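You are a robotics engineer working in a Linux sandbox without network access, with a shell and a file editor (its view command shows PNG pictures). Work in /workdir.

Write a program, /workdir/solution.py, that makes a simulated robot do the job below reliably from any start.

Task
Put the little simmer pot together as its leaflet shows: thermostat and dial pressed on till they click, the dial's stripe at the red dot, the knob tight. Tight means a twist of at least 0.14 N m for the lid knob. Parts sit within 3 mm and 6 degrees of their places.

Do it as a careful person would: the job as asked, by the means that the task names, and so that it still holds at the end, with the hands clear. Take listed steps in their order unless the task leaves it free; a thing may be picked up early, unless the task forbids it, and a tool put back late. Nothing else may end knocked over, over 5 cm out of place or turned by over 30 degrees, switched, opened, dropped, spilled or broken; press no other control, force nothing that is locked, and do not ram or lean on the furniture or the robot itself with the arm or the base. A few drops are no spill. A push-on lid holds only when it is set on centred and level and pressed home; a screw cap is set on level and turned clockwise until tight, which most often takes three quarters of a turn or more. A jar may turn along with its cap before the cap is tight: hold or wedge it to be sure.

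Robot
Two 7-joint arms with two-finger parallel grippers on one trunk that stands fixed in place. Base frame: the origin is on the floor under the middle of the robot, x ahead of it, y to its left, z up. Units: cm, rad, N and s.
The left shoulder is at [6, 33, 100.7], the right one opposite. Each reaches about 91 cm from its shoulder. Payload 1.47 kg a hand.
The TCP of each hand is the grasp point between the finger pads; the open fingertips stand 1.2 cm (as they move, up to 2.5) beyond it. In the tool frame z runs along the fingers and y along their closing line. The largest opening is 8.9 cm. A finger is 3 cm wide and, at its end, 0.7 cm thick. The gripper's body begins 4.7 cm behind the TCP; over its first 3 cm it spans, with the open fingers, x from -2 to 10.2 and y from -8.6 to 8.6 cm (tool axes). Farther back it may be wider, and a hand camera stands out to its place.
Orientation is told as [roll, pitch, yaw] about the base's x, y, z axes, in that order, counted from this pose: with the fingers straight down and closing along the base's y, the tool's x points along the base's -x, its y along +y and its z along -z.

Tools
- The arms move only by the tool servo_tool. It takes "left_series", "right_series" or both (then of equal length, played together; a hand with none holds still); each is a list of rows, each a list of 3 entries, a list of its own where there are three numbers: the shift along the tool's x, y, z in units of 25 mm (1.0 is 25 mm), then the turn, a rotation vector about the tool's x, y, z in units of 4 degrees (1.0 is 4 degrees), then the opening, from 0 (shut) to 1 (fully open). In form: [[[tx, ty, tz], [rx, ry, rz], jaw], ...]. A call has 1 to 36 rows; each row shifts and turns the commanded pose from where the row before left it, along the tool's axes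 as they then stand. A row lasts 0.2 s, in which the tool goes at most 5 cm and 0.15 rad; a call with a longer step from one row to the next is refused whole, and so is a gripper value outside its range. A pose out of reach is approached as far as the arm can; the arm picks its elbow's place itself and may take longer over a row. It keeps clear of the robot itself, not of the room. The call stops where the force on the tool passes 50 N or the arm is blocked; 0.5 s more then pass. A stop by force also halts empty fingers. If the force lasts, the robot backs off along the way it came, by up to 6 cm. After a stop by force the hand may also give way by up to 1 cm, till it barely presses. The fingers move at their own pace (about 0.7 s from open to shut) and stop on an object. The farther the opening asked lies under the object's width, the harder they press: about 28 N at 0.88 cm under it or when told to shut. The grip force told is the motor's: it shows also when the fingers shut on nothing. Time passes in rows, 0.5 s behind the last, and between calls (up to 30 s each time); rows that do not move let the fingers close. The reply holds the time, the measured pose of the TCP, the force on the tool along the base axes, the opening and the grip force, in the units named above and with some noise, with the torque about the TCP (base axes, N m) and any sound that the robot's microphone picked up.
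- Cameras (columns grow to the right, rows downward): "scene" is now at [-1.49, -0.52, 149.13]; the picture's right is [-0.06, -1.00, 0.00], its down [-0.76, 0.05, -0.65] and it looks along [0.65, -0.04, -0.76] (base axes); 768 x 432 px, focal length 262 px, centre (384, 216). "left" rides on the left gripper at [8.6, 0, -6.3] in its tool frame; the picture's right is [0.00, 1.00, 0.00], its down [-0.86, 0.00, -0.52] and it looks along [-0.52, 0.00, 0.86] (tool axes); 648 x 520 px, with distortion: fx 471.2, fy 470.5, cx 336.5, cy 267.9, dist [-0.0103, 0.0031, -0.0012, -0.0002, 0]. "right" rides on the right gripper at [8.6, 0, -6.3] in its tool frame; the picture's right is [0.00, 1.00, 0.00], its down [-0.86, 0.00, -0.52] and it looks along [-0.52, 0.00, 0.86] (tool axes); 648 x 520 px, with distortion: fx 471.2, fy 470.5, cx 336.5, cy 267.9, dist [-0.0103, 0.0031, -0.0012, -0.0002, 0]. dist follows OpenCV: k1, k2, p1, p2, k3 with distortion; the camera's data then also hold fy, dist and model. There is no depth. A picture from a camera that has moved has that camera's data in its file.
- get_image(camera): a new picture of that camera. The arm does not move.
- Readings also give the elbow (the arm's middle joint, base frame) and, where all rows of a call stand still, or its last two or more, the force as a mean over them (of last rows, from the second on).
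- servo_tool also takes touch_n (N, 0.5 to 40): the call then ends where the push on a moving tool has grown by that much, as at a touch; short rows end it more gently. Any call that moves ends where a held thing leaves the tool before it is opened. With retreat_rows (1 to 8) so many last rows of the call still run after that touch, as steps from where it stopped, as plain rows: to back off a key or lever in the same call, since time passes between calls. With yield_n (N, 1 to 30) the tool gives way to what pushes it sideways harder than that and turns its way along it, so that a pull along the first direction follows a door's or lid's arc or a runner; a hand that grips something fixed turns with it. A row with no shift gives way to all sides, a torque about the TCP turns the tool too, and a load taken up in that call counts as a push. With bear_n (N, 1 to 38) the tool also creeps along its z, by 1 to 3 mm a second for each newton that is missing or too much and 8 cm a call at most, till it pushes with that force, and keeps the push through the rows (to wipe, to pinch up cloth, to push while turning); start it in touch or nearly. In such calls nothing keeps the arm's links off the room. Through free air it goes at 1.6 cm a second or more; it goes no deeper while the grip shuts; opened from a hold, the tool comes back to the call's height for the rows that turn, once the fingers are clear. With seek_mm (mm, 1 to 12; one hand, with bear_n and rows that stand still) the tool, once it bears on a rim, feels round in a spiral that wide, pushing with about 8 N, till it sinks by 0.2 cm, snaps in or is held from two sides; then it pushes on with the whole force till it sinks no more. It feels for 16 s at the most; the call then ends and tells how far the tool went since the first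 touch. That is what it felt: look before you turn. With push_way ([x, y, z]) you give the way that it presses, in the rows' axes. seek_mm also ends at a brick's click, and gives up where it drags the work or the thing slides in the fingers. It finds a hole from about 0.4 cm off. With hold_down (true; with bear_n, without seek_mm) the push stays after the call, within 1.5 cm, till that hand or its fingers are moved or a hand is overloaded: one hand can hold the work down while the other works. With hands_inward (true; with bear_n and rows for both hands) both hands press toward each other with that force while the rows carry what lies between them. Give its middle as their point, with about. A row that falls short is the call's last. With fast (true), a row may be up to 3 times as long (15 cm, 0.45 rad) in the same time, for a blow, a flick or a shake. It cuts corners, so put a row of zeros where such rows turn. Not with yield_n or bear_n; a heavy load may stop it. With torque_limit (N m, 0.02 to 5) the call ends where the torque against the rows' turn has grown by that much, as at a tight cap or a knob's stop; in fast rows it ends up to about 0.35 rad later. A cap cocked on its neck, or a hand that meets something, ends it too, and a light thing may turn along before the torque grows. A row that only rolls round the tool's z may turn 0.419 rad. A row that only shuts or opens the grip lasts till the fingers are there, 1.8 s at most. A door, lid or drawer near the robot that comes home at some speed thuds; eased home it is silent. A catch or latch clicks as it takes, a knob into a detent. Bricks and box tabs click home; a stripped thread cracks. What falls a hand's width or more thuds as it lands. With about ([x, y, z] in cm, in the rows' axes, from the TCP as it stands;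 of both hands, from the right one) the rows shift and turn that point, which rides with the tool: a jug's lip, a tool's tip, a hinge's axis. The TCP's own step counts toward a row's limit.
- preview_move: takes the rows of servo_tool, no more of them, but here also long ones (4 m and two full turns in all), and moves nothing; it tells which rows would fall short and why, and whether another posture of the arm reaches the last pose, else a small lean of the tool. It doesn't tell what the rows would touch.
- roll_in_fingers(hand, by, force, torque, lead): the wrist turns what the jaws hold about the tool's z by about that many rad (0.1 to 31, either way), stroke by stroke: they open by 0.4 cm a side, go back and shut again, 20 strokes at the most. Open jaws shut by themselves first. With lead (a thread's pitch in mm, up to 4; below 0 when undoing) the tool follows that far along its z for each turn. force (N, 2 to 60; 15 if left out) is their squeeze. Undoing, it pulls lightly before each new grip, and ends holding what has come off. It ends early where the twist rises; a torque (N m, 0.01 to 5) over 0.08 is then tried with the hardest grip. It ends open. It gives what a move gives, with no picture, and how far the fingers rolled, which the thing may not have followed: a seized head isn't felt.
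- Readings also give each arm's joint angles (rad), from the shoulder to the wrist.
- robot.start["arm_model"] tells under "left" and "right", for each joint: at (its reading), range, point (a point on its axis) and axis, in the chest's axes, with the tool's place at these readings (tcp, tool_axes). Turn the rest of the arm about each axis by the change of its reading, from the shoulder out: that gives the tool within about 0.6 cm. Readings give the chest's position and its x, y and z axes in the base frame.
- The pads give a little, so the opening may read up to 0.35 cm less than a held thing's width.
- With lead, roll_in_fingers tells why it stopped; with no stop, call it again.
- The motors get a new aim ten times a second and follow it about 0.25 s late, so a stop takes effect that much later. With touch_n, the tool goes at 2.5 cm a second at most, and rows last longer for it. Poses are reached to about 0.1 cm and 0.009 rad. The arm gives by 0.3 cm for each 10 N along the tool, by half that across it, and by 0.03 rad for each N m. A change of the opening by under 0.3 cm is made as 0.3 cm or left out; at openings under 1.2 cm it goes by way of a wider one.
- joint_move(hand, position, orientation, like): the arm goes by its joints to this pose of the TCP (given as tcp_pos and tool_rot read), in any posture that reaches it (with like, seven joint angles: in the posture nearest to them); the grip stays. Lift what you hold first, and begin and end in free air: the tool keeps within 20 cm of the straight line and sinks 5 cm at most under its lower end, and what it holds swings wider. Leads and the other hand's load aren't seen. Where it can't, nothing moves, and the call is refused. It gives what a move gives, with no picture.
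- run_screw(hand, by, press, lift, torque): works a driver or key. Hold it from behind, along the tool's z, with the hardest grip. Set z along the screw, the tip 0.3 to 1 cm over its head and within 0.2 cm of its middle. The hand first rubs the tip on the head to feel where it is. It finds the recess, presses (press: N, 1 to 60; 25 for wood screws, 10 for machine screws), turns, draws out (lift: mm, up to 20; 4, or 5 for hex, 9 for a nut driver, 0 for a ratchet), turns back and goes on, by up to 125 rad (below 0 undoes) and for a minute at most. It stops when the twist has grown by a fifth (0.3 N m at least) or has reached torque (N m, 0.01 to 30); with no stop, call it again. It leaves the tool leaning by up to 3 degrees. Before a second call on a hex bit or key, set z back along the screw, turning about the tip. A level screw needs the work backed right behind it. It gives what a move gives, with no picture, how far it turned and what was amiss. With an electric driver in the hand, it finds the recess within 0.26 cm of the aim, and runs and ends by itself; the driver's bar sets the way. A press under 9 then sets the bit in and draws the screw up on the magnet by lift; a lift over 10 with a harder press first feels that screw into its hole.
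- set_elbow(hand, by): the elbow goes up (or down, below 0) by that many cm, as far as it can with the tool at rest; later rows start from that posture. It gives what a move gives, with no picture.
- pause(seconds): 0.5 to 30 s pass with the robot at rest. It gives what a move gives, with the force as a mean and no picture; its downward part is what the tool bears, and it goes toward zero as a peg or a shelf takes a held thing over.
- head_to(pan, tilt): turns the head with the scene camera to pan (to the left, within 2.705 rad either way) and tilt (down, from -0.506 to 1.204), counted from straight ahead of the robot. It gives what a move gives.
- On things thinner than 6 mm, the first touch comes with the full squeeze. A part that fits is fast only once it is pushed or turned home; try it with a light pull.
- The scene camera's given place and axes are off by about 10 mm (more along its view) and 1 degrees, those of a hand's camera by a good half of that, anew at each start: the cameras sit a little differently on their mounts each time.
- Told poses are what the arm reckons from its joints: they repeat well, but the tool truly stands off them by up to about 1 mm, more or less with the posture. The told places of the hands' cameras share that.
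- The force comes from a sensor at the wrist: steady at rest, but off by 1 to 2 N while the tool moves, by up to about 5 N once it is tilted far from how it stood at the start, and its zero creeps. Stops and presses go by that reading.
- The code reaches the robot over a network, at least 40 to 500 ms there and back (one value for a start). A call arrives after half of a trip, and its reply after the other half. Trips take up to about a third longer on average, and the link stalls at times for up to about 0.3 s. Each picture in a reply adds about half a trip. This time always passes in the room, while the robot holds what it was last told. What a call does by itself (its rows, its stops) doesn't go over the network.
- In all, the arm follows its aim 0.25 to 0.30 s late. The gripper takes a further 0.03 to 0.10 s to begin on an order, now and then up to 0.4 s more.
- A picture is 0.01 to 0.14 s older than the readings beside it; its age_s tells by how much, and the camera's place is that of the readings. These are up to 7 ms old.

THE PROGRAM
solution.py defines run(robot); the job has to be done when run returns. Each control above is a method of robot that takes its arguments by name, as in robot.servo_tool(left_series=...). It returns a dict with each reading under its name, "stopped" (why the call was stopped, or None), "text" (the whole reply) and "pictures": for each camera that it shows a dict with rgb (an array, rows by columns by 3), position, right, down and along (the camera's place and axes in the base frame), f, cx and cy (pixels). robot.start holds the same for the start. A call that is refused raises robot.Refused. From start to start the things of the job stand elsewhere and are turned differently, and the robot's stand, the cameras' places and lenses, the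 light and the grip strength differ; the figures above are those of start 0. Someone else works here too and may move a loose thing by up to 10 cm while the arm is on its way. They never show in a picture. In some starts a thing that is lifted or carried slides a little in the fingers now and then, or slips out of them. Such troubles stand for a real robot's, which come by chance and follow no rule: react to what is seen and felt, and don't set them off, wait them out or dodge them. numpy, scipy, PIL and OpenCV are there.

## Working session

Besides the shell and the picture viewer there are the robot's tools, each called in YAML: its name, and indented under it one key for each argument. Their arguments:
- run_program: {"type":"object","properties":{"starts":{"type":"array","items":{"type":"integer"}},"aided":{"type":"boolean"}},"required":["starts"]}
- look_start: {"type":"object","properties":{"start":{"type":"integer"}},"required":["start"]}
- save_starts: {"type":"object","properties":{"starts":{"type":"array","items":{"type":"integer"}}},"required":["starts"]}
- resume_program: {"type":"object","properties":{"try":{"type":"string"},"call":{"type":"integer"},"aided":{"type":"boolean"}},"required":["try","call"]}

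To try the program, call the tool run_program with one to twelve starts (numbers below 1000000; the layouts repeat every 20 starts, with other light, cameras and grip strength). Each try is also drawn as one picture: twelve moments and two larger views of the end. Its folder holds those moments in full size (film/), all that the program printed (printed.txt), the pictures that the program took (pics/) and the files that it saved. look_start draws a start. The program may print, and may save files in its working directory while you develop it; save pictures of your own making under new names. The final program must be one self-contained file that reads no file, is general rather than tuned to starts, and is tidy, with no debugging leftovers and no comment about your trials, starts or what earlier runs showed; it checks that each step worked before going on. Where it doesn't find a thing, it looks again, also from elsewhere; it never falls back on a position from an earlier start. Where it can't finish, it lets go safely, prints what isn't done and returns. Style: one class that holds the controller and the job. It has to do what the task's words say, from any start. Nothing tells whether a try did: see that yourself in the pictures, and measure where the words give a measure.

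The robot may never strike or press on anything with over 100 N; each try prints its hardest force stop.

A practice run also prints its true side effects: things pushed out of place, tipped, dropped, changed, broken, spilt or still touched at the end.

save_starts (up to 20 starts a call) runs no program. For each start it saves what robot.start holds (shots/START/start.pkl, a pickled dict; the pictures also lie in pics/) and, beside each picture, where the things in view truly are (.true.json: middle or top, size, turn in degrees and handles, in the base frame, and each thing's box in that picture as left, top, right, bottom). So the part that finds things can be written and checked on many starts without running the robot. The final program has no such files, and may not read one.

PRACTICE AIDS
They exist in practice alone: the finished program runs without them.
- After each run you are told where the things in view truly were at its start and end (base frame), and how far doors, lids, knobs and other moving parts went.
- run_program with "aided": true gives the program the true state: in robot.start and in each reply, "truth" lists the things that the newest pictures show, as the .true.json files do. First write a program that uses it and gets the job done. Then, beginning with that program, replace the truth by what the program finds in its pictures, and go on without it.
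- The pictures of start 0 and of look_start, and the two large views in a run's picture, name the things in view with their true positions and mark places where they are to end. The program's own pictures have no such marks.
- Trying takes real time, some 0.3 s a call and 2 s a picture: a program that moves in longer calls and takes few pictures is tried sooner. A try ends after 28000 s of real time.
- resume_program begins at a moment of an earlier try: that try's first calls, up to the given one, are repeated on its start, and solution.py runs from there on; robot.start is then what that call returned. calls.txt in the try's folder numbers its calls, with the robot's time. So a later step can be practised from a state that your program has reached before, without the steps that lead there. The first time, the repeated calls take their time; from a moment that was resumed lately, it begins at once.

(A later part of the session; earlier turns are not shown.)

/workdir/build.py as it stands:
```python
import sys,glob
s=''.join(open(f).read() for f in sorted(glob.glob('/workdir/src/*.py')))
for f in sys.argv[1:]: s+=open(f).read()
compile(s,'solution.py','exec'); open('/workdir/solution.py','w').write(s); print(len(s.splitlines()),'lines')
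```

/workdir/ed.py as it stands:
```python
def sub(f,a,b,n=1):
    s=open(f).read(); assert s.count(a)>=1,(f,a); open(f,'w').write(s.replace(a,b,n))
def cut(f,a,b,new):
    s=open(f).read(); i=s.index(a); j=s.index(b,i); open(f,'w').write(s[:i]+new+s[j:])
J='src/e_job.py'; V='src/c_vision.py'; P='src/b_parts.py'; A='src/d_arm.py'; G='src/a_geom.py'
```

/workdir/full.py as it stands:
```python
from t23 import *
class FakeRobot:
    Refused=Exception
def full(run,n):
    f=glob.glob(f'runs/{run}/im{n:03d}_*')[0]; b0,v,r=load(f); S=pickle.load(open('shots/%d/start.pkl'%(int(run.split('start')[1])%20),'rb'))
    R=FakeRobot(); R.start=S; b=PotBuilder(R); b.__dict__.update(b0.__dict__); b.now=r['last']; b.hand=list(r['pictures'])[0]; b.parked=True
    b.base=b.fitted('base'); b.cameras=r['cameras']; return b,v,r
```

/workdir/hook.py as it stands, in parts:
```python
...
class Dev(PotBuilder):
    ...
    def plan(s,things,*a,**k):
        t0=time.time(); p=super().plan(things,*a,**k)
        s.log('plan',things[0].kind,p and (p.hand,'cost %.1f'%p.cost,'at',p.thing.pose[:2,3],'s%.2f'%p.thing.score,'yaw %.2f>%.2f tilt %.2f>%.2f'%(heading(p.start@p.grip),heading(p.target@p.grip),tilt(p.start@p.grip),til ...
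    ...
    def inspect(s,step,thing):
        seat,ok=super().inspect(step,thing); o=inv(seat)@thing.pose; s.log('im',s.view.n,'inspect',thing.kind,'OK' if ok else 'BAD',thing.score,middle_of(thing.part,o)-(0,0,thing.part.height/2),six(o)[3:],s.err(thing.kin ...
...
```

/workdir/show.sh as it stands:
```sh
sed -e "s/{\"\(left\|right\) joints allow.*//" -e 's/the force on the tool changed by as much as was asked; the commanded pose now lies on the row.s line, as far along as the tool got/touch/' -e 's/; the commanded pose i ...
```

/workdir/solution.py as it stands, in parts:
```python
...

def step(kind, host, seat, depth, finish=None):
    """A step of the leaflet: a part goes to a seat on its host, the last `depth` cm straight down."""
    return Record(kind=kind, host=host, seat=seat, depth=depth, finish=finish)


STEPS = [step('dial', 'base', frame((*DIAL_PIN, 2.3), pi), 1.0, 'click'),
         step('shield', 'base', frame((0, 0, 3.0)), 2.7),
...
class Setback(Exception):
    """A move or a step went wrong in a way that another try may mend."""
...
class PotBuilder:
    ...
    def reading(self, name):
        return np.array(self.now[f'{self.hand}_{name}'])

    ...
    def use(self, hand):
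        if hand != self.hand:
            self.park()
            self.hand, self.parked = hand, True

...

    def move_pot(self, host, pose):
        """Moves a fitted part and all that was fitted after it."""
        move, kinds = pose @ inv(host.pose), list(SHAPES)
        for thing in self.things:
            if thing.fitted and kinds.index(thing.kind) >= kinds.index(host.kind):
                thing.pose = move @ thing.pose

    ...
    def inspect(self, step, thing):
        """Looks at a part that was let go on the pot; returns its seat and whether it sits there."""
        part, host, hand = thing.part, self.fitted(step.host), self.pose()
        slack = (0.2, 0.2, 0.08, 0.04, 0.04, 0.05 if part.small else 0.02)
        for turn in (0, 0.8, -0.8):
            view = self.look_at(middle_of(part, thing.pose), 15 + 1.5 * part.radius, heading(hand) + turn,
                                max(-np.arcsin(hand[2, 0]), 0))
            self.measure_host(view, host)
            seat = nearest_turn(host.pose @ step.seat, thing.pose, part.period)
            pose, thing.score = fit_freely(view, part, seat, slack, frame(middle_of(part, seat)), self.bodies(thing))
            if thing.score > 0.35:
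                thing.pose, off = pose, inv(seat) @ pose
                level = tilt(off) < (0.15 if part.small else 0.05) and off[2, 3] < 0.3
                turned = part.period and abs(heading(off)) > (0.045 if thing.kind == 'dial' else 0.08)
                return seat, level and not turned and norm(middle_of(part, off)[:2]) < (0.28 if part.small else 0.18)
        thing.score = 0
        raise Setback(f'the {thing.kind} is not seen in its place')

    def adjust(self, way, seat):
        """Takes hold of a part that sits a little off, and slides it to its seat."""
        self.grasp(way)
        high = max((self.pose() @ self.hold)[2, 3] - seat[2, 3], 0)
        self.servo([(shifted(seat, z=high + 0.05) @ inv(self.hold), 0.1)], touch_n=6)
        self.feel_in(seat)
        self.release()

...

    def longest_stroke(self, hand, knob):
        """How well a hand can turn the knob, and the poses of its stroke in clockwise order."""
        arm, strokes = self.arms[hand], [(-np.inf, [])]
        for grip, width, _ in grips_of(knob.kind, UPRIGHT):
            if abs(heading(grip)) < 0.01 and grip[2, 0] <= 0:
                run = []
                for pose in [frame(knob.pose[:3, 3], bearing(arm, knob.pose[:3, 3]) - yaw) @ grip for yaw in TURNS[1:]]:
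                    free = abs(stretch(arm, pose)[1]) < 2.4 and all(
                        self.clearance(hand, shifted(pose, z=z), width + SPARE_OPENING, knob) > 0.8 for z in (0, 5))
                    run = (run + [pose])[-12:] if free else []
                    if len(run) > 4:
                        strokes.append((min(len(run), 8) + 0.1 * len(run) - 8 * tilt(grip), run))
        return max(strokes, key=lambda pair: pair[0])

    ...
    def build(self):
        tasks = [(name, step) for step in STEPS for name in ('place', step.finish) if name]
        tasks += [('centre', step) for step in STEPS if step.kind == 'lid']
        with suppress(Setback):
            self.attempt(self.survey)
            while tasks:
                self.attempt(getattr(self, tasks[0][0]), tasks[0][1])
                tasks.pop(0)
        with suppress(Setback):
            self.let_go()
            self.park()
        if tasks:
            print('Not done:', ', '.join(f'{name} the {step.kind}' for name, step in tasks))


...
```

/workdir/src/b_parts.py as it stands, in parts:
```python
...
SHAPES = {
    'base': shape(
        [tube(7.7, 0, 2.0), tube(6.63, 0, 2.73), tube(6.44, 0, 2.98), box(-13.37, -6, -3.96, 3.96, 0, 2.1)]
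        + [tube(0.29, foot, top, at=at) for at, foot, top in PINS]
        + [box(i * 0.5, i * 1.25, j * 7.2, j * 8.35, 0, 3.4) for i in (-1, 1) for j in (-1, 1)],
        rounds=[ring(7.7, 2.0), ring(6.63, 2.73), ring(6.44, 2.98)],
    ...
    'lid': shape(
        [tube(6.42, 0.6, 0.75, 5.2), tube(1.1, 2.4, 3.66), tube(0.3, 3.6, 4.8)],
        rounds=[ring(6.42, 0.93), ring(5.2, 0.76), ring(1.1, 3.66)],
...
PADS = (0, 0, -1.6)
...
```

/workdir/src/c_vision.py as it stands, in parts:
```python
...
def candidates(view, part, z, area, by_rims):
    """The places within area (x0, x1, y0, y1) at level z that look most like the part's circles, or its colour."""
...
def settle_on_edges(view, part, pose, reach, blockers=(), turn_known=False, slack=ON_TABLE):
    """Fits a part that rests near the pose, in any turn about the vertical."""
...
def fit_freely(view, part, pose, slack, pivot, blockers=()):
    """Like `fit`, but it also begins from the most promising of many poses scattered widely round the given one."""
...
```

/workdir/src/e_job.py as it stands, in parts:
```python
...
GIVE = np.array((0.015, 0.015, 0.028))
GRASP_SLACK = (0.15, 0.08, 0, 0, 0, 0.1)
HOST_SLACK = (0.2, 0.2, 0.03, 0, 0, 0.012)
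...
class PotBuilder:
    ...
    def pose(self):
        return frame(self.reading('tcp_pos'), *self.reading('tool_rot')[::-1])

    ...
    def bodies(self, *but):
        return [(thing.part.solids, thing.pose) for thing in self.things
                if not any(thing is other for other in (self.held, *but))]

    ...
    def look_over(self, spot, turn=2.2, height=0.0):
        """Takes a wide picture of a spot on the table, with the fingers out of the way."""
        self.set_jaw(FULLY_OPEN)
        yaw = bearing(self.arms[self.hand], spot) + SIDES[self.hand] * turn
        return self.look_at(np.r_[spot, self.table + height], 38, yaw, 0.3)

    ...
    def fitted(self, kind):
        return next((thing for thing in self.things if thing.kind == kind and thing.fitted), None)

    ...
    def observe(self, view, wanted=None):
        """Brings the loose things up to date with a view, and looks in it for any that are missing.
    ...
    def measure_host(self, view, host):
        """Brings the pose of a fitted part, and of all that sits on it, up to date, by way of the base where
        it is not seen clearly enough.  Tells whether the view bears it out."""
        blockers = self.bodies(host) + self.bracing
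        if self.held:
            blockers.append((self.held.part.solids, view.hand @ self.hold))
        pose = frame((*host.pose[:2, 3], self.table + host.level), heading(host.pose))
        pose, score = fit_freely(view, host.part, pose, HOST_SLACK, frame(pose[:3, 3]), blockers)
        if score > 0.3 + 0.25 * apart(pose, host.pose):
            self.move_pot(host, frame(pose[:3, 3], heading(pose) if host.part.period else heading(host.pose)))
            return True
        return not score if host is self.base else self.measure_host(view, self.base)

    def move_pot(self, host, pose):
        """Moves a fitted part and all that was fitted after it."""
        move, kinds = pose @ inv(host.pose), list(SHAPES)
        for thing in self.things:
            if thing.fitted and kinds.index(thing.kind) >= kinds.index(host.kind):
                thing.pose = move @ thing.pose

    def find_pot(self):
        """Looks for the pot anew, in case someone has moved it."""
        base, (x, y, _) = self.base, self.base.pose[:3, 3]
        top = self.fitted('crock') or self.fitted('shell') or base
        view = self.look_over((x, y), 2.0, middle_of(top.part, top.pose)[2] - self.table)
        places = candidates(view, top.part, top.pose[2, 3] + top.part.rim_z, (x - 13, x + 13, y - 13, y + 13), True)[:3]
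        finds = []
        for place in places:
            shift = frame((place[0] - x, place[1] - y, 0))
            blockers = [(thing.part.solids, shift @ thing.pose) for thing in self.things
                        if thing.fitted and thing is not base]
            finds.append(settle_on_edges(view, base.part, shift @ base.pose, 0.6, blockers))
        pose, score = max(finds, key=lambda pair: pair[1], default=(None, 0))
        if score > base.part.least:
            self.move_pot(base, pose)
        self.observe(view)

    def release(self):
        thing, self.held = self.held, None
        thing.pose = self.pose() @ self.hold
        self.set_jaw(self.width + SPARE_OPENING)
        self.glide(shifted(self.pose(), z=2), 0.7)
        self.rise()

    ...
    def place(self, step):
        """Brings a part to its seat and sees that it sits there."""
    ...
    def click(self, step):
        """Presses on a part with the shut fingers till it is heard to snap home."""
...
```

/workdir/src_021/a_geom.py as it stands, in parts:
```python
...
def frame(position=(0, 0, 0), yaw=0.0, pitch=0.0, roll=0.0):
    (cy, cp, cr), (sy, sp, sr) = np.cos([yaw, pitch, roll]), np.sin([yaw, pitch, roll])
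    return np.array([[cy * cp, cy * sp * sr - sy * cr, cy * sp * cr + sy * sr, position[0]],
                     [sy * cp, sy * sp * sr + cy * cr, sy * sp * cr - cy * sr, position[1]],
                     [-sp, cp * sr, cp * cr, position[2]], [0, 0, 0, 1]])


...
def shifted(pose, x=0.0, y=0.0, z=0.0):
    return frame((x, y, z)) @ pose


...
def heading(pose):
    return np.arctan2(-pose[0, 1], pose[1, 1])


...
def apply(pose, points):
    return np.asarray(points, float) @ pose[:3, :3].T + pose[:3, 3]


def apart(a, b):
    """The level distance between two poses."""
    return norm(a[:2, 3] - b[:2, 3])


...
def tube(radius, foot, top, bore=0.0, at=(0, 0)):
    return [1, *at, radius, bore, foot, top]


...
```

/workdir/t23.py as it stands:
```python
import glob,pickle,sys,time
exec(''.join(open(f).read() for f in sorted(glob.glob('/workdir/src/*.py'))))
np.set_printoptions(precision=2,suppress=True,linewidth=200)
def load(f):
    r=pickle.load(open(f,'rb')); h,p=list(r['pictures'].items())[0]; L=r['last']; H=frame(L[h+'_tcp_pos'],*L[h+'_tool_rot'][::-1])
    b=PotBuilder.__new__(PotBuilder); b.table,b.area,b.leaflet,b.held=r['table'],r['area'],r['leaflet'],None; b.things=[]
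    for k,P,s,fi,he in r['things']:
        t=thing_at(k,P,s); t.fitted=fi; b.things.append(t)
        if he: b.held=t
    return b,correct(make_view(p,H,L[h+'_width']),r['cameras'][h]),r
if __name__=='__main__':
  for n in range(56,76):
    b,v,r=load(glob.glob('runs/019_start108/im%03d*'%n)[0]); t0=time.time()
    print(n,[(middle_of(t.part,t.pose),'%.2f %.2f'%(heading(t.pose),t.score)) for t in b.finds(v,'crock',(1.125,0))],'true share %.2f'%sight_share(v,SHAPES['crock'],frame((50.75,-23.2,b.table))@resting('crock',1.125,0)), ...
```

View /workdir/v/a.png

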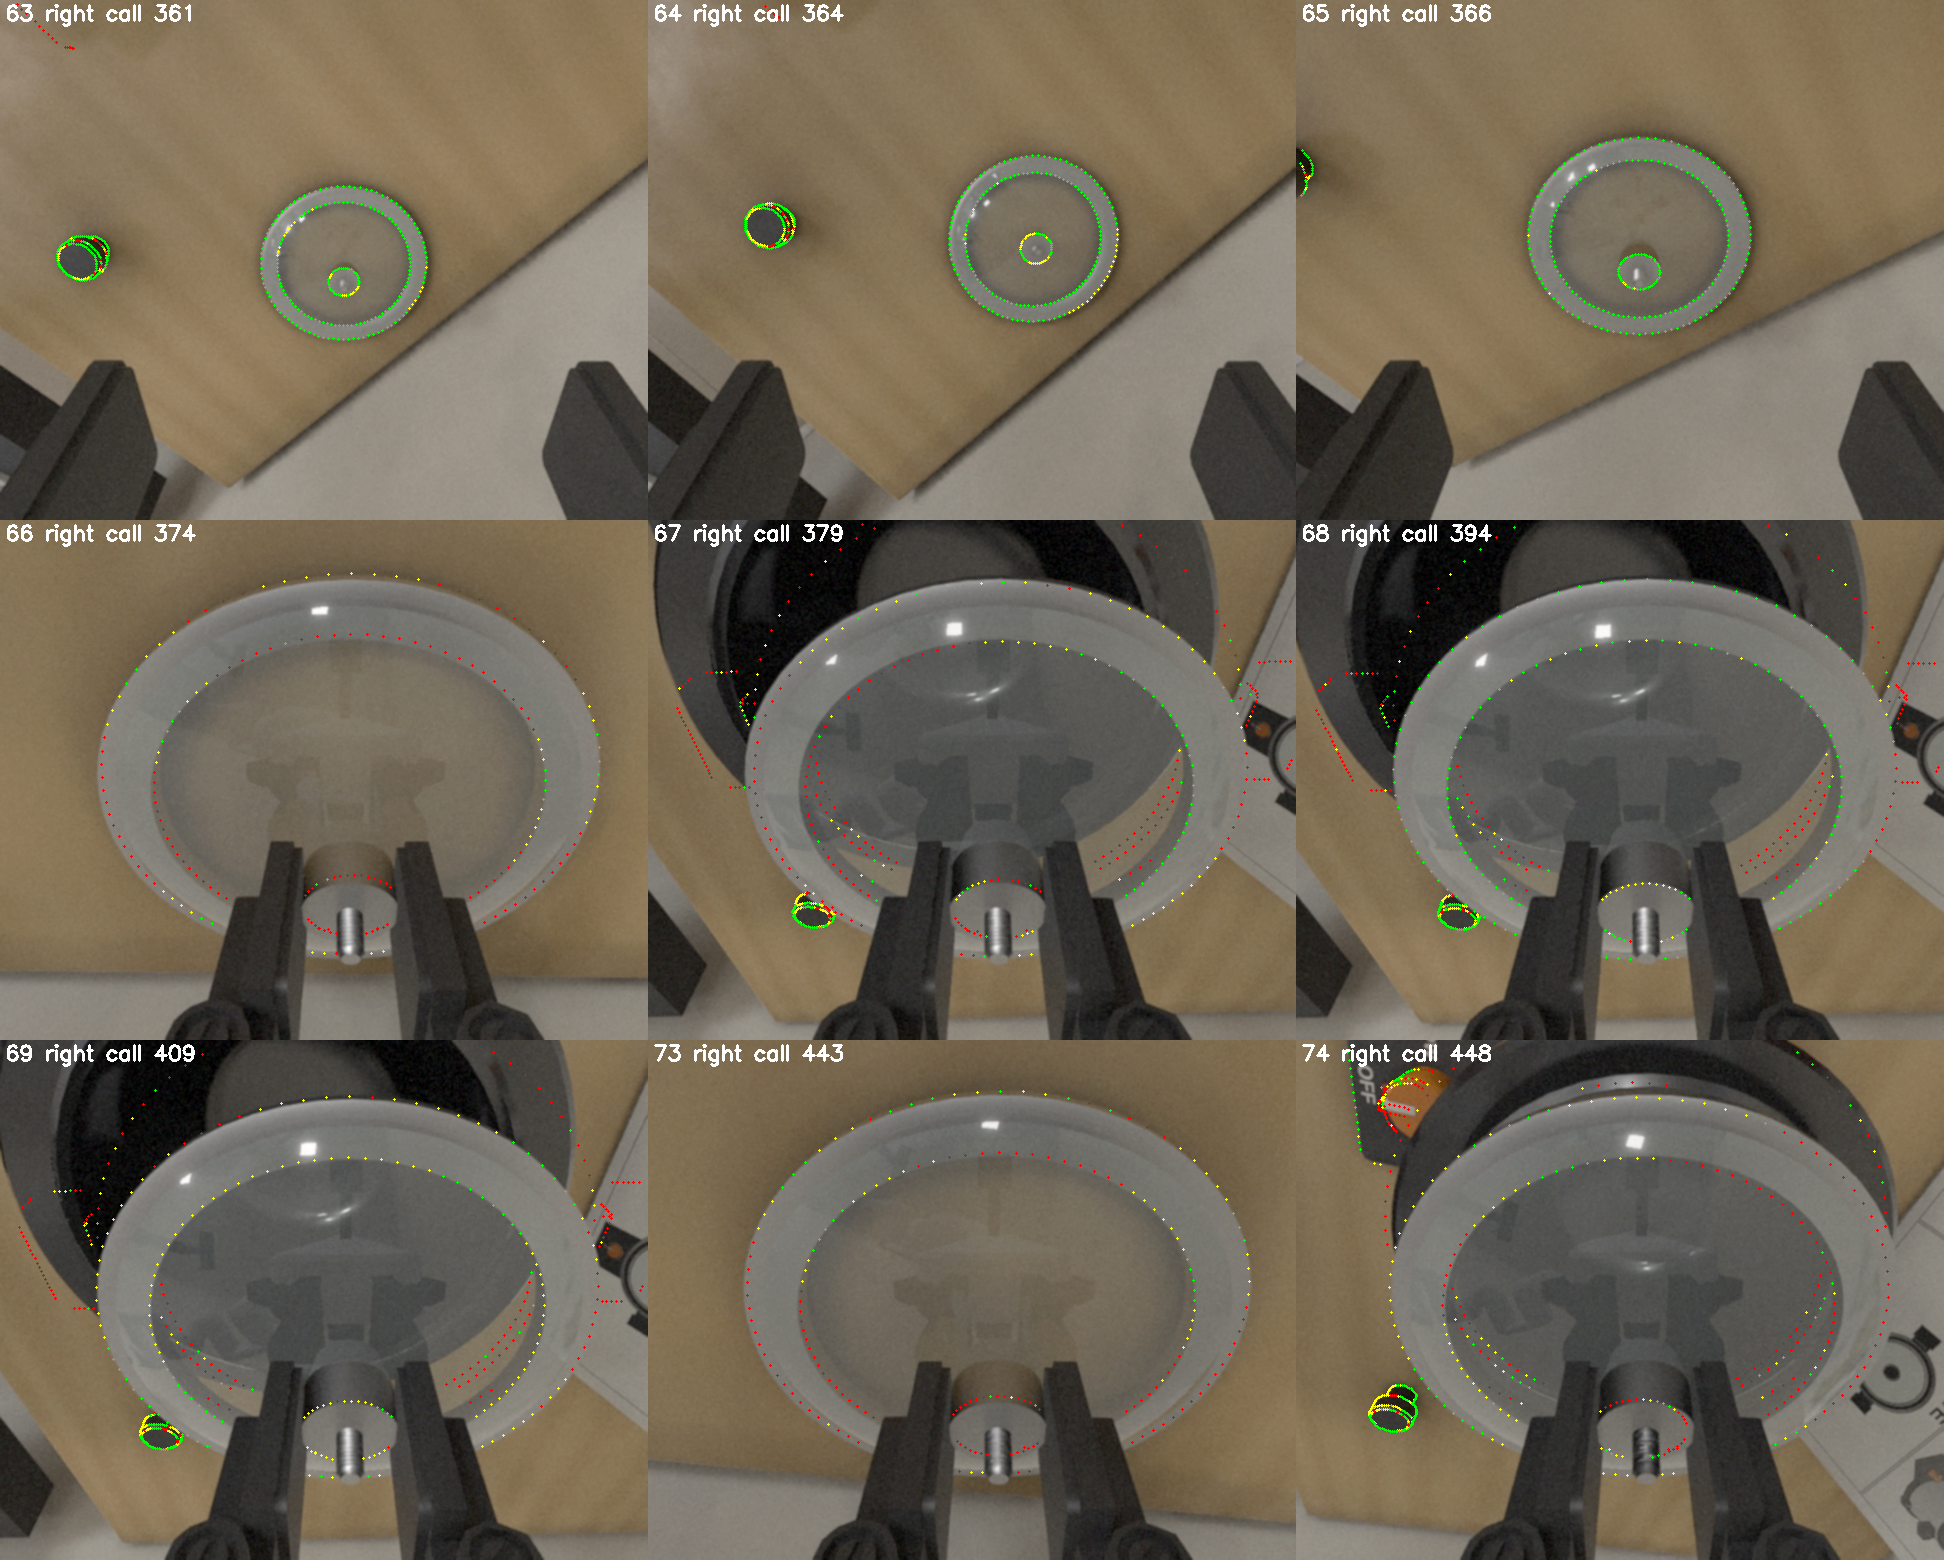

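```bash
cd /workdir && cat > /tmp/t7.py <<'E'
from full import *
import re
runs=sorted(glob.glob('runs/02[13]_*'))
part=SHAPES['lid']; opaque=part.solids.copy(); opaque[0,4]=0
for run in runs[int(sys.argv[1])::2]:
    T=open(run+'/printed.txt',errors='ignore').read(); N=[int(n) for n in re.findall(r'im (\d+) hold lid',T)]; H=[int(n) for n in re.findall(r'im (\d+) host crock',T)]; out=[]
    for n in N:
        b,v,r=load(glob.glob(f'{run}/im{n:03d}_*')[0]); b.hold=r['hold']; b.bracing=[]; pivot=frame(apply(v.hand,PADS),heading(v.hand))
        if n in H:
            P,_=fit_freely(v,part,v.hand@b.hold,part.play,pivot); c=b.fitted('crock'); p0=frame((*c.pose[:2,3],b.table+5.67))
            for S in (part.solids,opaque):
                p,s=fit_freely(v,c.part,p0,HOST_SLACK,frame(p0[:3,3]),b.bodies(c)+[(S,P)]); out.append('%.2f%s'%(s,(p-p0)[:3,3]))
        else:
            for z in (0,0.05):
                p,s=fit_freely(v,part,v.hand@b.hold,(0.15,0.08,z,0,0,0.1),pivot); out.append('g%.2f'%s)
    print(run[-3:],' '.join(out),flush=True)
E
export OMP_NUM_THREADS=1; (./py /tmp/t7.py 0 & ./py /tmp/t7.py 1; wait) | sed 's/  */ /g'
```

```text
110 g0.70 g0.80 0.61[0.09 0.01 0.07] 0.77[0.09 0.02 0.01]
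111 g0.41 g0.85 0.60[-0. -0.01 0.09] 0.83[-0. -0.01 0.05]
113 
115 g0.32 g0.91 0.55[-0.01 -0.01 -0.16] 0.83[-0.04 -0.01 -0. ]
112 g0.31 g0.91 0.56[-0.04 0.05 -0.25] 0.95[-0.04 0.05 -0.23]
117 g0.28 g0.72 0.50[ 0.07 -0.04 -0.16] 0.78[ 0.08 -0.05 -0.13]
114 g0.38 g0.82 0.63[ 0.07 -0.02 -0.06] 0.88[ 0.07 -0.03 -0.03]
116 
119 g0.57 g0.80 0.59[0.04 0.03 0.1 ] 0.74[0.04 0.03 0.08]
118 g0.39 g0.85 0.69[-0.05 0.03 -0.06] 0.80[-0.05 0.02 -0.02]
116 g0.59 g0.81 0.61[ 0.03 -0.04 -0.03] 0.79[ 0.03 -0.04 -0. ]
113 g0.76 g0.88 0.54[-0.01 -0.07 -0.02] 0.96[-0.01 -0.07 -0. ]
121 g0.33 g0.83 0.55[-0.06 -0.06 -0.15] 0.88[-0.08 -0.08 -0. ]
120 g0.68 g0.91 0.66[-0.03 -0.02 -0.02] 0.97[-0.04 -0.03 -0. ]
123 g0.39 g0.83 0.64[-0.06 0.01 -0.03] 0.88[-0.06 0.01 -0.01]
122 g0.36 g0.85 0.53[-0.01 -0.01 -0.1 ] 0.72[-0.02 -0.01 -0.06]
124 g0.26 g0.76 0.58[ 0.02 0.07 -0.19] 0.78[ 0.02 0.06 -0.19]
125 g0.35 g0.77 0.51[ 0.17 -0.04 -0.05] 0.72[ 0.16 -0.04 -0.02]
126 g0.39 g0.81 0.61[-0.02 -0.07 0.12] 0.75[-0.02 -0.07 0.1 ]
127 g0.32 g0.79 0.26[-0.09 -1.23 0.12] 0.21[0.05 0. 0. ] 0.30[ 0.04 -1.19 -0.03] 0.22[0.02 0.07 0. ] 0.27[ 0.04 -1.12 -0. ] 0.27[-0.15 -1.28 0. ] g0.32 g0.81 0.49[0.25 0.04 0.16] 0.87[0.25 0.03 0.19]
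```

```bash
cd /workdir && cat > /tmp/e34.py <<'E'
from ed import *
sub(P,"[tube(6.42, 0.6, 0.75, 5.2), tube(1.1","[tube(6.42, 0.6, 0.75), tube(1.1")
sub(J,"GRASP_SLACK = (0.15, 0.08, 0, 0, 0, 0.1)","GRASP_SLACK = (0.15, 0.08, 0.04, 0, 0, 0.1)")
sub(J,"        return not score if host is self.base else self.measure_host(view, self.base)\n",
"        return host is not self.base and self.measure_host(view, self.base) or not score\n")
cut(J,"    def find_pot(self):","    def release(self):",'''    def find_pot(self):
        """Looks for the pot anew, first by its top and then by its base, in case someone has moved it."""
        base = self.base
        top = self.fitted('lid') or self.fitted('crock') or self.fitted('shell') or base
        x, y, z = top.pose[:3, 3]
        view, finds = self.look_over((x, y), 2.0, z - self.table), []
        places = candidates(view, top.part, z + top.part.rim_z, (x - 13, x + 13, y - 13, y + 13), True)
        for shift in (frame((place[0] - x, place[1] - y, 0)) for place in [(x, y), *places[:3]]):
            blockers = [(thing.part.solids, shift @ thing.pose) for thing in self.things
                        if thing.fitted and thing is not top]
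            finds.append(settle_on_edges(view, top.part, shift @ top.pose, 0.6, blockers))
        pose, score = max(finds, key=lambda pair: pair[1])
        if score > top.part.least and (top is base or apart(pose, top.pose) > 0.5):
            self.move_pot(base, shifted(base.pose, *(pose - top.pose)[:2, 3]))
            pose, score = settle_on_edges(view, base.part, base.pose, 0.4, self.bodies(base))
            if score > base.part.least:
                self.move_pot(base, pose)
        self.observe(view)

''')
E
./py /tmp/e34.py; grep -n "host is not self.base" -B12 src/e_job.py | head -30; grep -a -n "get_image" runs/023_start113/calls.txt | sed -n 15,20p; sh show.sh runs/023_start113 150 | sed -n 3,20p
```

```text
521-
522-    def measure_host(self, view, host):
523-        """Brings the pose of a fitted part, and of all that sits on it, up to date, by way of the base where
524-        it is not seen clearly enough.  Tells whether the view bears it out."""
525-        blockers = self.bodies(host) + self.bracing
526-        if self.held:
527-            blockers.append((self.held.part.solids, view.hand @ self.hold))
528-        pose = frame((*host.pose[:2, 3], self.table + host.level), heading(host.pose))
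529-        pose, score = fit_freely(view, host.part, pose, HOST_SLACK, frame(pose[:3, 3]), blockers)
530-        if score > 0.3 + 0.25 * apart(pose, host.pose):
531-            self.move_pot(host, frame(pose[:3, 3], heading(pose) if host.part.period else heading(host.pose)))
532-            return True
533:        return host is not self.base and self.measure_host(view, self.base) or not score
42:42 111.8 s get_image
48:48 126.1 s get_image
57:57 137.2 s get_image
74:74 167.4 s get_image
80:80 181.0 s get_image
85:85 189.7 s get_image
31 plan dial right cost 5.6 at [54.3 -40.87] s0.67 yaw -1.72>0.87 tilt .30>0.30 5.5s
34 plan dial right cost 5.0 at [54.16 -40.82] s0.61 yaw -1.73>0.87 tilt .30>0.30 2.3s
42 im 15 hold dial .50 w 2.81 [.01 .08 -. -.01 . -.02] 
48 im 16 hold dial .57 w 2.81 [.02 .01 -.01 .05 -. .15] 
48 im 16 host base .66 [-.04 .12 .03 . . 1.23] 
52 lowered dial touch rel base [-9.74 .03 2.27 -.06 -.06 -179.79] F [-.1 -.2 .8] w 2.81
57 im 17 host base .74 [.02 -.01 -. . . -.03] 
57 im 17 inspect dial OK .69 [.06 .01 .07] [.28 .59 -1.07] 
66 servo_tool [59.75 .26 80.4 -.18 -.63 89.89] F [-3.6 -1.7 18. ] w .0 HEARD snap
68 plan shield left cost 4.0 at [75.05 39.72] s0.68 yaw -1.14>-1.99 tilt .00>0.00 2.4s
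74 plan shield left cost 3.5 at [74.96 39.9 ] s0.64 yaw -1.15>-1.99 tilt .00>0.00 2.2s
80 im 19 hold shield .52 w .49 [.1 . . . . -.09] 
85 im 20 hold shield .74 w .49 [-.01 -. .09 -.55 .49 .06] 
85 im 20 host base .72 [.01 -.21 -.03 . . -1.32] 
89 lowered shield touch rel base [.05 -.03 3.09 .11 -.09 -.06] F [.4 -.2 .7] w .49
94 im 21 host base .67 [.01 .07 -.03 . . -. ] 
94 im 21 inspect shield OK .73 [.03 -. .03] [.35 -.23 .01] 
94 plan thermostat left cost 4.1 at [49.46 18.52] s0.67 yaw -2.10>-3.06 tilt .15>0.15 2.1s
```

```bash
cd /workdir && cat > /tmp/e35.py <<'E'
from ed import *
cut(J,"        blockers = self.bodies(host) + self.bracing\n","    def move_pot(",'''        load, out_of_sight = [(self.held.part.solids, view.hand @ self.hold)] if self.held else [], True
        for thing in (host, self.base):
            pose = frame((*thing.pose[:2, 3], self.table + thing.level), heading(thing.pose))
            blockers = self.bodies(thing) + self.bracing + load
            pose, score = fit_freely(view, thing.part, pose, HOST_SLACK, frame(pose[:3, 3]), blockers)
            if score > 0.3 + 0.25 * apart(pose, thing.pose):
                self.move_pot(thing, frame(pose[:3, 3], heading(pose if thing.part.period else thing.pose)))
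                return True
            out_of_sight &= not score
        return out_of_sight

''')
sub(J,"Tells whether the view bears it out.","Tells whether the view agrees with it.")
sub(J,'''    def longest_stroke(self''','''    def point(self, step):
        """Sees that pressing has left the dial's stripe at the red dot, or else turns it there."""
        dial = self.fitted(step.kind)
        for _ in range(3):
            seat, seated = self.inspect(step, dial)
            if seated:
                return
            if way := self.plan([dial], [seat]):
                self.use(way.hand)
                self.adjust(way, seat)
        raise Setback('the stripe does not point at the red dot')

    def longest_stroke(self''')
sub(P,"def step(kind, host, seat, depth, finish=None):","def step(kind, host, seat, depth, *finish):")
sub(P,"1.0, 'click'),","1.0, 'click', 'point'),")
sub(J,"for name in ('place', step.finish) if name]","for name in ('place', *step.finish)]")
E
./py /tmp/e35.py; grep -n "host" hook.py | head -5; python3 res.py 023_start113 18 2 170; cat >> solution.py <<'E'
VERBOSE=True
Dev.twist=lambda s: s.reading('ft_torque')
_c=Dev.call
def call2(s,control,**a):
    r=_c(s,control,**a); print('   T',s.reading('ft_torque')); return r
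Dev.call=call2
E
```

```text
53:    def measure_host(s,view,host,*a):
54:        h=host.pose; r=super().measure_host(view,host,*a); s.log('im',view.n,'host',host.kind,LAST[0],six(inv(h)@host.pose),s.err(host.kind,host.pose)); return r
1863 lines
```

resume_program:
  try: "023_start113"
  call: 74

```text
start 113: the program ran to its end; ended at 340 s after 101 calls; force stops 0; side effects: none; picture: runs/024_start113/film.png
truly, at the start (base frame, cm): simmer pot base middle [66.6, 1.0, 76.8], turned -85.0 degrees; gold heat shield middle [74.9, 39.9, 74.7], turned -155.0 degrees; ceramic spacer middle [51.1, 2.5, 74.9], turned -54.0 degrees; ceramic spacer middle [44.7, -9.3, 74.9], turned -174.0 degrees; ceramic spacer middle [49.2, -2.7, 74.9], turned -69.0 degrees; grey heating plate middle [52.2, 39.9, 75.0], turned 69.0 degrees; white pot shell middle [69.0, 21.2, 79.1], turned -2.0 degrees; black side handle middle [49.3, -19.9, 75.0], turned 73.0 degrees; black side handle middle [48.2, -34.7, 75.0], turned 102.0 degrees; little crock middle [65.1, -20.0, 78.0], turned -111.0 degrees; little glass lid middle [71.0, -39.6, 76.4], turned 112.0 degrees; blue thermostat middle [49.2, 18.5, 75.3], turned -71.0 degrees; lid knob middle [49.0, -25.5, 75.3], turned -85.0 degrees; orange dial middle [54.2, -40.9, 74.9], turned 122.0 degrees
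truly, at the end (base frame, cm): simmer pot base middle [66.6, 1.0, 76.8], turned -85.0 degrees; gold heat shield middle [69.5, 1.3, 77.7], turned 156.0 degrees; ceramic spacer middle [46.6, 10.1, 74.9], turned -44.0 degrees; ceramic spacer middle [44.7, -9.3, 74.9], turned -174.0 degrees; ceramic spacer middle [49.2, -2.7, 74.9], turned -69.0 degrees; grey heating plate middle [52.2, 39.9, 75.0], turned 69.0 degrees; white pot shell middle [69.0, 21.2, 79.1], turned -2.0 degrees; black side handle middle [49.3, -19.9, 75.0], turned 73.0 degrees; black side handle middle [48.2, -34.7, 75.0], turned 102.0 degrees; little crock middle [65.1, -20.0, 78.0], turned -111.0 degrees; little glass lid middle [71.0, -39.6, 76.4], turned 112.0 degrees; blue thermostat middle [69.4, 1.3, 78.3], turned -49.0 degrees; lid knob middle [49.0, -25.5, 75.3], turned -85.0 degrees; orange dial middle [59.7, 0.3, 77.1], turned -88.0 degrees; simmer pot leaflet middle [93.4, -2.7, 87.3], turned -79.0 degrees
```

```bash
cd /workdir && sh show.sh runs/024_start113 150 | grep -v "^ T" | sed -n 1,45p
```

```text
1 servo_tool [70.58 40.53 89.2 3.73 8.07 -51. ] F [. -.2 .3] w 8.87 HEARD None
2 joint_move [71.67 20.16 95.19 -1.31 -5.84 -160.33] F [. -.3 -.6] w 8.87 HEARD None
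3 joint_move [66.15 .1 102.47 -13.21 13.65 87.4 ] F [.8 .2 .4] w 8.87 HEARD None
5 servo_tool [66.12 .11 102.42 -13.13 13.73 87.44] F [.7 .1 -.3] w 8.87 HEARD None
6 joint_move [70.12 18.51 102.45 -17.03 10.95 114.28] F [.3 .2 -.2] w 8.87 HEARD None
8 servo_tool [70.1 18.65 102.44 -17.03 10.95 114.28] F [.3 .2 -.2] w 8.87 HEARD None
9 joint_move [76.21 38.32 98.66 -19.54 8.83 130.2 ] F [.4 .3 -.8] w 8.87 HEARD None
11 servo_tool [76.25 38.38 98.75 -19.66 8.98 130.45] F [.4 .2 -.4] w 8.87 HEARD None
12 joint_move [54.37 37.88 102.44 -20.42 8.47 132.94] F [.2 .2 .2] w 8.87 HEARD None
14 servo_tool [54.37 37.88 102.42 -20.23 8.55 132.94] F [.5 .2 . ] w 8.87 HEARD None
15 joint_move [72.48 38.5 102.44 -20.02 8.74 131.58] F [-.6 . -.1] w 8.87 HEARD None
17 joint_move [58.15 2.04 89.15 -20.05 8.72 131.75] F [-.1 -.2 -.1] w 8.87 HEARD None
18 im 6 host base .65 [-.07 -. .01 . . .09] 
18 im 6 inspect dial OK .63 [.01 .04 -.01] [.54 -.43 -2.02] 
18 plan shield left cost 3.6 at [75.03 39.89] s0.72 yaw 2.26>1.39 tilt .00>0.00 1.0s
19 joint_move [74.76 35.57 91.13 -.12 -.26 129.2 ] F [.1 .1 .1] w 8.87 HEARD None
20 plan shield left cost 3.6 at [74.91 39.87] s0.70 yaw 2.26>1.39 tilt .00>0.00 1.0s
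21 servo_tool [74.76 35.71 91.12 -.12 -.26 129.2 ] F [. -.1 .4] w 1.65 HEARD None
22 servo_tool [70.28 36.01 90.11 .07 -.19 129.72] F [.2 .1 -.1] w 1.65 HEARD None
23 servo_tool [70.2 35.96 77.06 -.17 .48 129.72] F [.4 -.1 . ] w 1.65 HEARD None
24 servo_tool [70.35 36.08 77. .07 -.19 129.2 ] F [.2 .1 .3] w 1.65 HEARD None
25 servo_tool [70.37 36.08 77.02 .07 -.19 129.2 ] F [.2 .1 .2] w 1.65 HEARD None
26 servo_tool [70.27 36.11 76.98 -.2 .41 129.72] F [.3 -.1 .1] w 1.65 HEARD None
27 servo_tool [70.25 36.14 76.97 -.23 .35 129.83] F [.1 -.1 .2] w .43 HEARD None
28 im 8 hold shield .71 w .43 [. .2 .06 . -. -.04] 
29 servo_tool [70.24 36.14 77.97 -.17 .48 129.83] F [.2 -.1 -.7] w .43 HEARD None
30 servo_tool [70.28 36.12 90.17 -.17 .48 129.72] F [.6 -.1 -1.1] w .43 HEARD None
31 joint_move [63.65 2.15 90.08 -.1 .32 80.1 ] F [.6 -.1 -1.5] w .43 HEARD None
32 servo_tool [63.65 2.4 83.83 -.06 .27 80.1 ] F [.5 . -.4] w .43 HEARD None
33 im 9 hold shield .76 w .43 [.01 .01 .03 .54 .4 -.14] 
33 im 9 host base .72 [-. .07 .02 . . .09] 
34 servo_tool [63.69 2.29 83.01 -.41 -.19 80.56] F [.3 . -.2] w .43 HEARD None
35 servo_tool [63.68 2.29 82.99 .14 -.45 80.56] F [.4 .1 -.2] w .43 HEARD None
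36 servo_tool [63.69 2.29 82.89 -.4 -.01 80.1 ] F [.6 .1 -.2] w .43 HEARD None
37 servo_tool STOP stopped in row 17 left hand: the force on the tool changed by as much as was asked; the commanded pose now l [63.7 2.28 79.99 -.39 
37 lowered shield touch rel base [.04 -.01 3.07 -.05 -.2 .1 ] F [.1 .2 .4] w .43
38 servo_tool [63.71 2.28 79.99 -.39 -.5 80.5 ] F [.2 . .2] w 1.68 HEARD None
39 servo_tool [63.65 2.31 82.04 -.39 -.5 80.5 ] F [.3 .1 . ] w 1.68 HEARD None
40 servo_tool [63.66 2.27 88.8 -.21 -.42 80.5 ] F [.4 -.2 -.1] w 1.68 HEARD None
41 servo_tool [65.61 -1.11 92.31 . . 80.5 ] F [.3 -.3 .1] w 1.68 HEARD None
42 im 10 host base .72 [.03 -.01 .01 . . -.07] 
42 im 10 inspect shield OK .75 [.07 -.04 .02] [-.19 .02 .14] 
42 plan thermostat left cost 4.1 at [49.06 18.56] s0.74 yaw 1.55>2.18 tilt .15>0.15 .9s
43 joint_move [49.07 18.48 89.04 -7. 6.66 88.93] F [.3 -.1 . ] w 1.68 HEARD None
44 plan thermostat left cost 4.1 at [49.2 18.5] s0.63 yaw 1.78>2.18 tilt .15>0.15 .8s
```

```bash
cd /workdir && cat > /tmp/e36.py <<'E'
from ed import *
sub(J,"slack = (0.2, 0.2, 0.08, 0.04, 0.04, 0.05 if part.small else 0.02)","slack = (0.2, 0.2, 0.08, 0.04, 0.04, 0.15 if thing.kind == 'dial' else 0.05 if part.small else 0.02)")
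E
./py /tmp/e36.py; python3 res.py 023_start113 18 2 110; sed -i "s/(0.045 if thing.kind == 'dial'/(0.02 if thing.kind == 'dial'/" solution.py; cat >> solution.py <<'E'
VERBOSE=True
_c=Dev.call
def call2(s,control,**a):
    r=_c(s,control,**a); print('   T',s.reading('ft_torque')); return r
Dev.call=call2
Dev.recover=lambda s:None
E
```

```text
1863 lines
```

resume_program:
  try: "023_start113"
  call: 74

```text
start 113: the program ran to its end; ended at 279 s after 67 calls; force stops 0; side effects: mini shield is still touched; picture: runs/025_start113/film.png
truly, at the start (base frame, cm): simmer pot base middle [66.6, 1.0, 76.8], turned -85.0 degrees; gold heat shield middle [74.9, 39.9, 74.7], turned -155.0 degrees; ceramic spacer middle [51.1, 2.5, 74.9], turned -54.0 degrees; ceramic spacer middle [44.7, -9.3, 74.9], turned -174.0 degrees; ceramic spacer middle [49.2, -2.7, 74.9], turned -69.0 degrees; grey heating plate middle [52.2, 39.9, 75.0], turned 69.0 degrees; white pot shell middle [69.0, 21.2, 79.1], turned -2.0 degrees; black side handle middle [49.3, -19.9, 75.0], turned 73.0 degrees; black side handle middle [48.2, -34.7, 75.0], turned 102.0 degrees; little crock middle [65.1, -20.0, 78.0], turned -111.0 degrees; little glass lid middle [71.0, -39.6, 76.4], turned 112.0 degrees; blue thermostat middle [49.2, 18.5, 75.3], turned -71.0 degrees; lid knob middle [49.0, -25.5, 75.3], turned -85.0 degrees; orange dial middle [54.2, -40.9, 74.9], turned 122.0 degrees
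truly, at the end (base frame, cm): simmer pot base middle [66.5, 1.0, 76.8], turned -85.0 degrees; gold heat shield middle [69.3, 1.0, 87.9], turned 155.0 degrees; ceramic spacer middle [51.1, 2.5, 74.9], turned -54.0 degrees; ceramic spacer middle [44.7, -9.3, 74.9], turned -174.0 degrees; ceramic spacer middle [49.2, -2.7, 74.9], turned -69.0 degrees; grey heating plate middle [52.2, 39.9, 75.0], turned 69.0 degrees; white pot shell middle [69.0, 21.2, 79.1], turned -2.0 degrees; black side handle middle [49.3, -19.9, 75.0], turned 73.0 degrees; black side handle middle [48.2, -34.7, 75.0], turned 102.0 degrees; little crock middle [65.1, -20.0, 78.0], turned -111.0 degrees; little glass lid middle [71.0, -39.6, 76.4], turned 112.0 degrees; blue thermostat middle [49.2, 18.5, 75.3], turned -71.0 degrees; lid knob middle [49.0, -25.5, 75.3], turned -85.0 degrees; orange dial middle [59.7, 0.4, 77.1], turned -86.0 degrees; simmer pot leaflet middle [93.4, -2.7, 87.3], turned -79.0 degrees
```

```bash
cd /workdir && sh show.sh runs/025_start113 130 | sed -n 1,60p | tr '\n' '~' | sed 's/~ T/ T/g' | tr '~' '\n'
```

```text
1 joint_move [59.69 .64 88.85 .21 -.1 -50.88] F [.3 .2 . ] w 8.87 HEARD None T [-.03 .04 . ]
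2 im 1 host base .68 [.07 -.17 -.03 . . -1.11] 
2 im 1 inspect dial BAD .68 [.05 -.08 .03] [.91 .39 -2.83] 
2 plan dial left cost 3.4 at [59.77 .41] s0.68 yaw -2.84>-2.80 tilt .02>0.00 .6s
3 servo_tool [59.55 .5 88.82 .21 -.1 -50.99] F [.1 . .1] w 4.12 HEARD None T [. .01 . ]
4 joint_move [59.78 .44 90.25 .5 -1.09 -162.89] F [.2 . .1] w 4.12 HEARD None T [.01 .03 -.01]
5 servo_tool [59.79 .46 79.39 .37 -1.36 -163.12] F [. .2 .2] w 4.12 HEARD None T [-.02 . -.01]
6 servo_tool [59.71 .43 79.42 .45 -1.35 -163.12] F [-.1 .1 . ] w 4.12 HEARD None T [. -.02 . ]
7 servo_tool [59.83 .46 79.34 .37 -1.36 -163.12] F [. -.2 . ] w 4.12 HEARD None T [.04 . -.01]
8 servo_tool [59.7 .45 79.35 .55 -1.41 -162.6 ] F [.2 -.1 .1] w 4.12 HEARD None T [.03 .03 . ]
9 servo_tool [59.71 .43 79.38 .48 -1.51 -162.6 ] F [.8 -.6 .1] w 2.75 HEARD None T [-.06 .05 .01]
10 im 2 hold dial .48 w 2.75 [-.02 .08 -.01 -. .01 .38] 
11 servo_tool [59.7 .38 79.39 .39 -.34 -160.08] F [.7 -.2 -.1] w 2.75 HEARD None T [-.15 .01 -.04]
12 servo_tool STOP stopped in row 4 left hand: the force on the tool changed by as much as was asked; the commanded pose now li [5 T [. .04 -.04]
12 lowered dial touch rel base [-9.72 -. 2.3 -.37 -. 179.96] F [-.3 .3 .1] w 2.75
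13 servo_tool [59.7 .4 79.24 .33 -.02 -160.2 ] F [.1 . -.1] w 4.12 HEARD None T [. .02 . ]
14 servo_tool [59.75 .4 81.33 .36 -.18 -160.2 ] F [.2 .3 -.6] w 4.12 HEARD None T [-.05 .03 . ]
15 servo_tool [59.79 .39 88.74 .36 -.18 -160.2 ] F [.2 .2 -.3] w 4.12 HEARD None T [-.02 .03 -.01]
16 servo_tool [60.03 .38 88.85 -.4 -.07 -160.2 ] F [.4 -.5 .3] w 4.12 HEARD None T [.07 .05 -.01]
17 im 3 host base .59 [-.13 -.05 . . . -.36] 
17 im 3 inspect dial BAD .76 [-.06 -. .01] [.26 -.22 -1.65] 
17 plan dial left cost 2.8 at [59.74 .35] s0.76 yaw -2.83>-2.80 tilt .01>0.00 .6s
18 servo_tool [60. .42 88.84 -.4 -.07 -160.2 ] F [.6 .1 .2] w 4.12 HEARD None T [. .08 . ]
19 servo_tool [59.72 .36 90.22 .27 -.12 -162.38] F [-.1 -.2 .4] w 4.12 HEARD None T [.03 -.02 . ]
20 servo_tool [59.76 .32 79.34 -.64 -.68 -162.43] F [.4 -.2 .2] w 4.12 HEARD None T [.03 .06 . ]
21 servo_tool [59.66 .34 79.37 -.59 .07 -161.92] F [.2 -.5 .2] w 4.12 HEARD None T [.08 .03 . ]
22 servo_tool [59.88 .43 79.39 -.64 -.68 -161.91] F [.5 -.2 -.1] w 4.12 HEARD None T [.03 .06 -.01]
23 servo_tool [59.64 .29 79.41 .27 -.12 -162.38] F [.3 . .5] w 4.12 HEARD None T [. .04 . ]
24 servo_tool [59.65 .3 79.33 .11 -.15 -162.38] F [.3 . .2] w 2.75 HEARD None T [-.01 .04 .01]
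25 im 4 hold dial .46 w 2.75 [.05 .05 -.13 -. . 1.19] 
26 servo_tool [59.61 .41 79.39 .03 -.16 -161.98] F [.4 -.6 -1.8] w 2.75 HEARD None T [-.02 .11 -.04]
27 servo_tool STOP stopped in row 3 left hand: the force on the tool changed by as much as was asked; the commanded pose now li [5 T [-.02 .01 . ]
27 lowered dial touch rel base [-9.68 -.02 2.17 -.31 .08 179.99] F [.8 -.3 .3] w 2.75
28 servo_tool [59.63 .33 79.32 .73 .12 -161.92] F [.2 . .4] w 4.03 HEARD None T [. .03 -.01]
29 servo_tool [59.67 .35 81.31 .73 .12 -161.92] F [.1 .2 . ] w 4.03 HEARD None T [-.03 .01 . ]
```

```bash
cd /workdir && grep -a -c "pop" runs/025_start113/printed.txt; cat > /tmp/e37.py <<'E'
from ed import *
sub(J,'''                self.adjust(way, seat)
        raise Setback('the stripe''','''                self.adjust(way, seat)
            if self.sounds[-1:] == ['pop']:
                self.click(step)
        raise Setback('the stripe''')
E
./py /tmp/e37.py; cat > /tmp/t8.py <<'E'
from full import *
cases=[]
for run in sorted(glob.glob('runs/02[13]_*')+glob.glob('runs/019_*')):
    for f in sorted(glob.glob(run+'/im*'))[14:]:
        r=pickle.load(open(f,'rb')); h,p=list(r['pictures'].items())[0]; F=[t for t in r['things'] if t[3]]
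        if not F: continue
        B=[t for t in F if t[0]=='base'][0][1]; c=np.array(p['position']); a=np.array(p['along']); d=B[:3,3]+(0,0,4)-c
        if 36<norm(d)<46 and d@a/norm(d)>0.985 and not any(t[4] for t in r['things']): cases.append((run[5:],int(f.split('/im')[1][:3]),F[-1][0],len(F)))
seen={}
for run,n,k,m in cases[int(sys.argv[1])::2]:
    if seen.setdefault(m,0)>=2: continue
    seen[m]+=1; out=[]
    for move in (frame(),frame((4,-3,0)),frame((-6,7,0),0.4)):
        b,v,r=full(run,n); b.bracing=[]; B=b.base.pose.copy(); b.move_pot(b.base,frame(move[:3,3])@B@frame(yaw=heading(move))); b.look_over=lambda *a:v; b.observe=lambda *a:0
        b.find_pot(); e=inv(B)@b.base.pose; out.append('%.2f/%.1f'%(norm(e[:2,3]),np.degrees(heading(e))))
    print(run,n,m,out,flush=True)
E
export OMP_NUM_THREADS=1; (./py /tmp/t8.py 0 & ./py /tmp/t8.py 1; wait)
```

```text
0
019_start101 59 10 ['0.00/-0.0', '0.01/0.0', '0.63/99.3']
019_start101 57 10 ['0.00/0.0', '0.35/-2.2', '0.67/98.6']
019_start101 63 10 ['0.00/-0.0', '0.22/-1.0', '0.60/99.8']
019_start101 61 10 ['0.00/0.0', '0.01/0.0', '0.59/100.5']
019_start103 60 9 ['0.00/0.0', '0.15/-0.5', '0.13/-0.4']
019_start104 44 7 ['0.04/-0.1', '0.04/-0.1', '0.04/-0.1']
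019_start105 68 12 ['0.00/-0.0', '0.16/0.1', '0.18/-0.3']
019_start105 35 5 ['0.02/-0.1', '0.02/-0.1', '0.02/-0.1']
019_start108 75 11 ['0.00/-0.0', '0.14/-1.1', '0.14/-0.5']
019_start108 56 11 ['0.00/0.0', '0.13/0.6', '0.13/0.6']
019_start108 113 11 ['0.00/-0.0', '0.03/0.0', '0.02/0.1']
019_start108 94 11 ['0.00/0.0', '0.03/-0.0', '0.05/0.1']
021_start110 23 3 ['0.06/-0.0', '0.06/-0.0', '0.06/-0.0']
019_start109 42 7 ['0.21/0.0', '0.21/0.0', '0.21/0.0']
021_start115 50 9 ['0.00/0.0', '0.11/0.8', '0.11/0.8']
021_start116 21 1 ['0.12/-0.3', '0.12/-0.3', '0.12/-0.3']
021_start116 23 1 ['0.03/-0.0', '0.03/-0.0', '0.03/-0.0']
021_start116 25 1 ['0.03/0.0', '0.03/0.0', '0.03/0.0']
021_start116 27 1 ['0.03/0.0', '0.03/0.0', '0.03/0.0']
021_start117 27 3 ['0.12/-0.3', '0.12/-0.3', '0.11/-0.2']
021_start118 48 8 ['0.08/-0.2', '0.08/-0.2', '0.08/-0.2']
021_start118 67 12 ['0.00/0.0', '0.11/-0.2', '0.11/-0.2']
023_start113 66 12 ['0.00/-0.0', '5.00/-0.0', '9.22/22.9']
021_start119 23 3 ['0.11/0.0', '0.11/0.0', '0.11/0.0']
023_start124 24 3 ['0.11/-0.3', '0.11/-0.3', '0.11/-0.3']
023_start127 70 12 ['3.18/-89.2', '3.18/-89.2', '3.19/-89.2']
```

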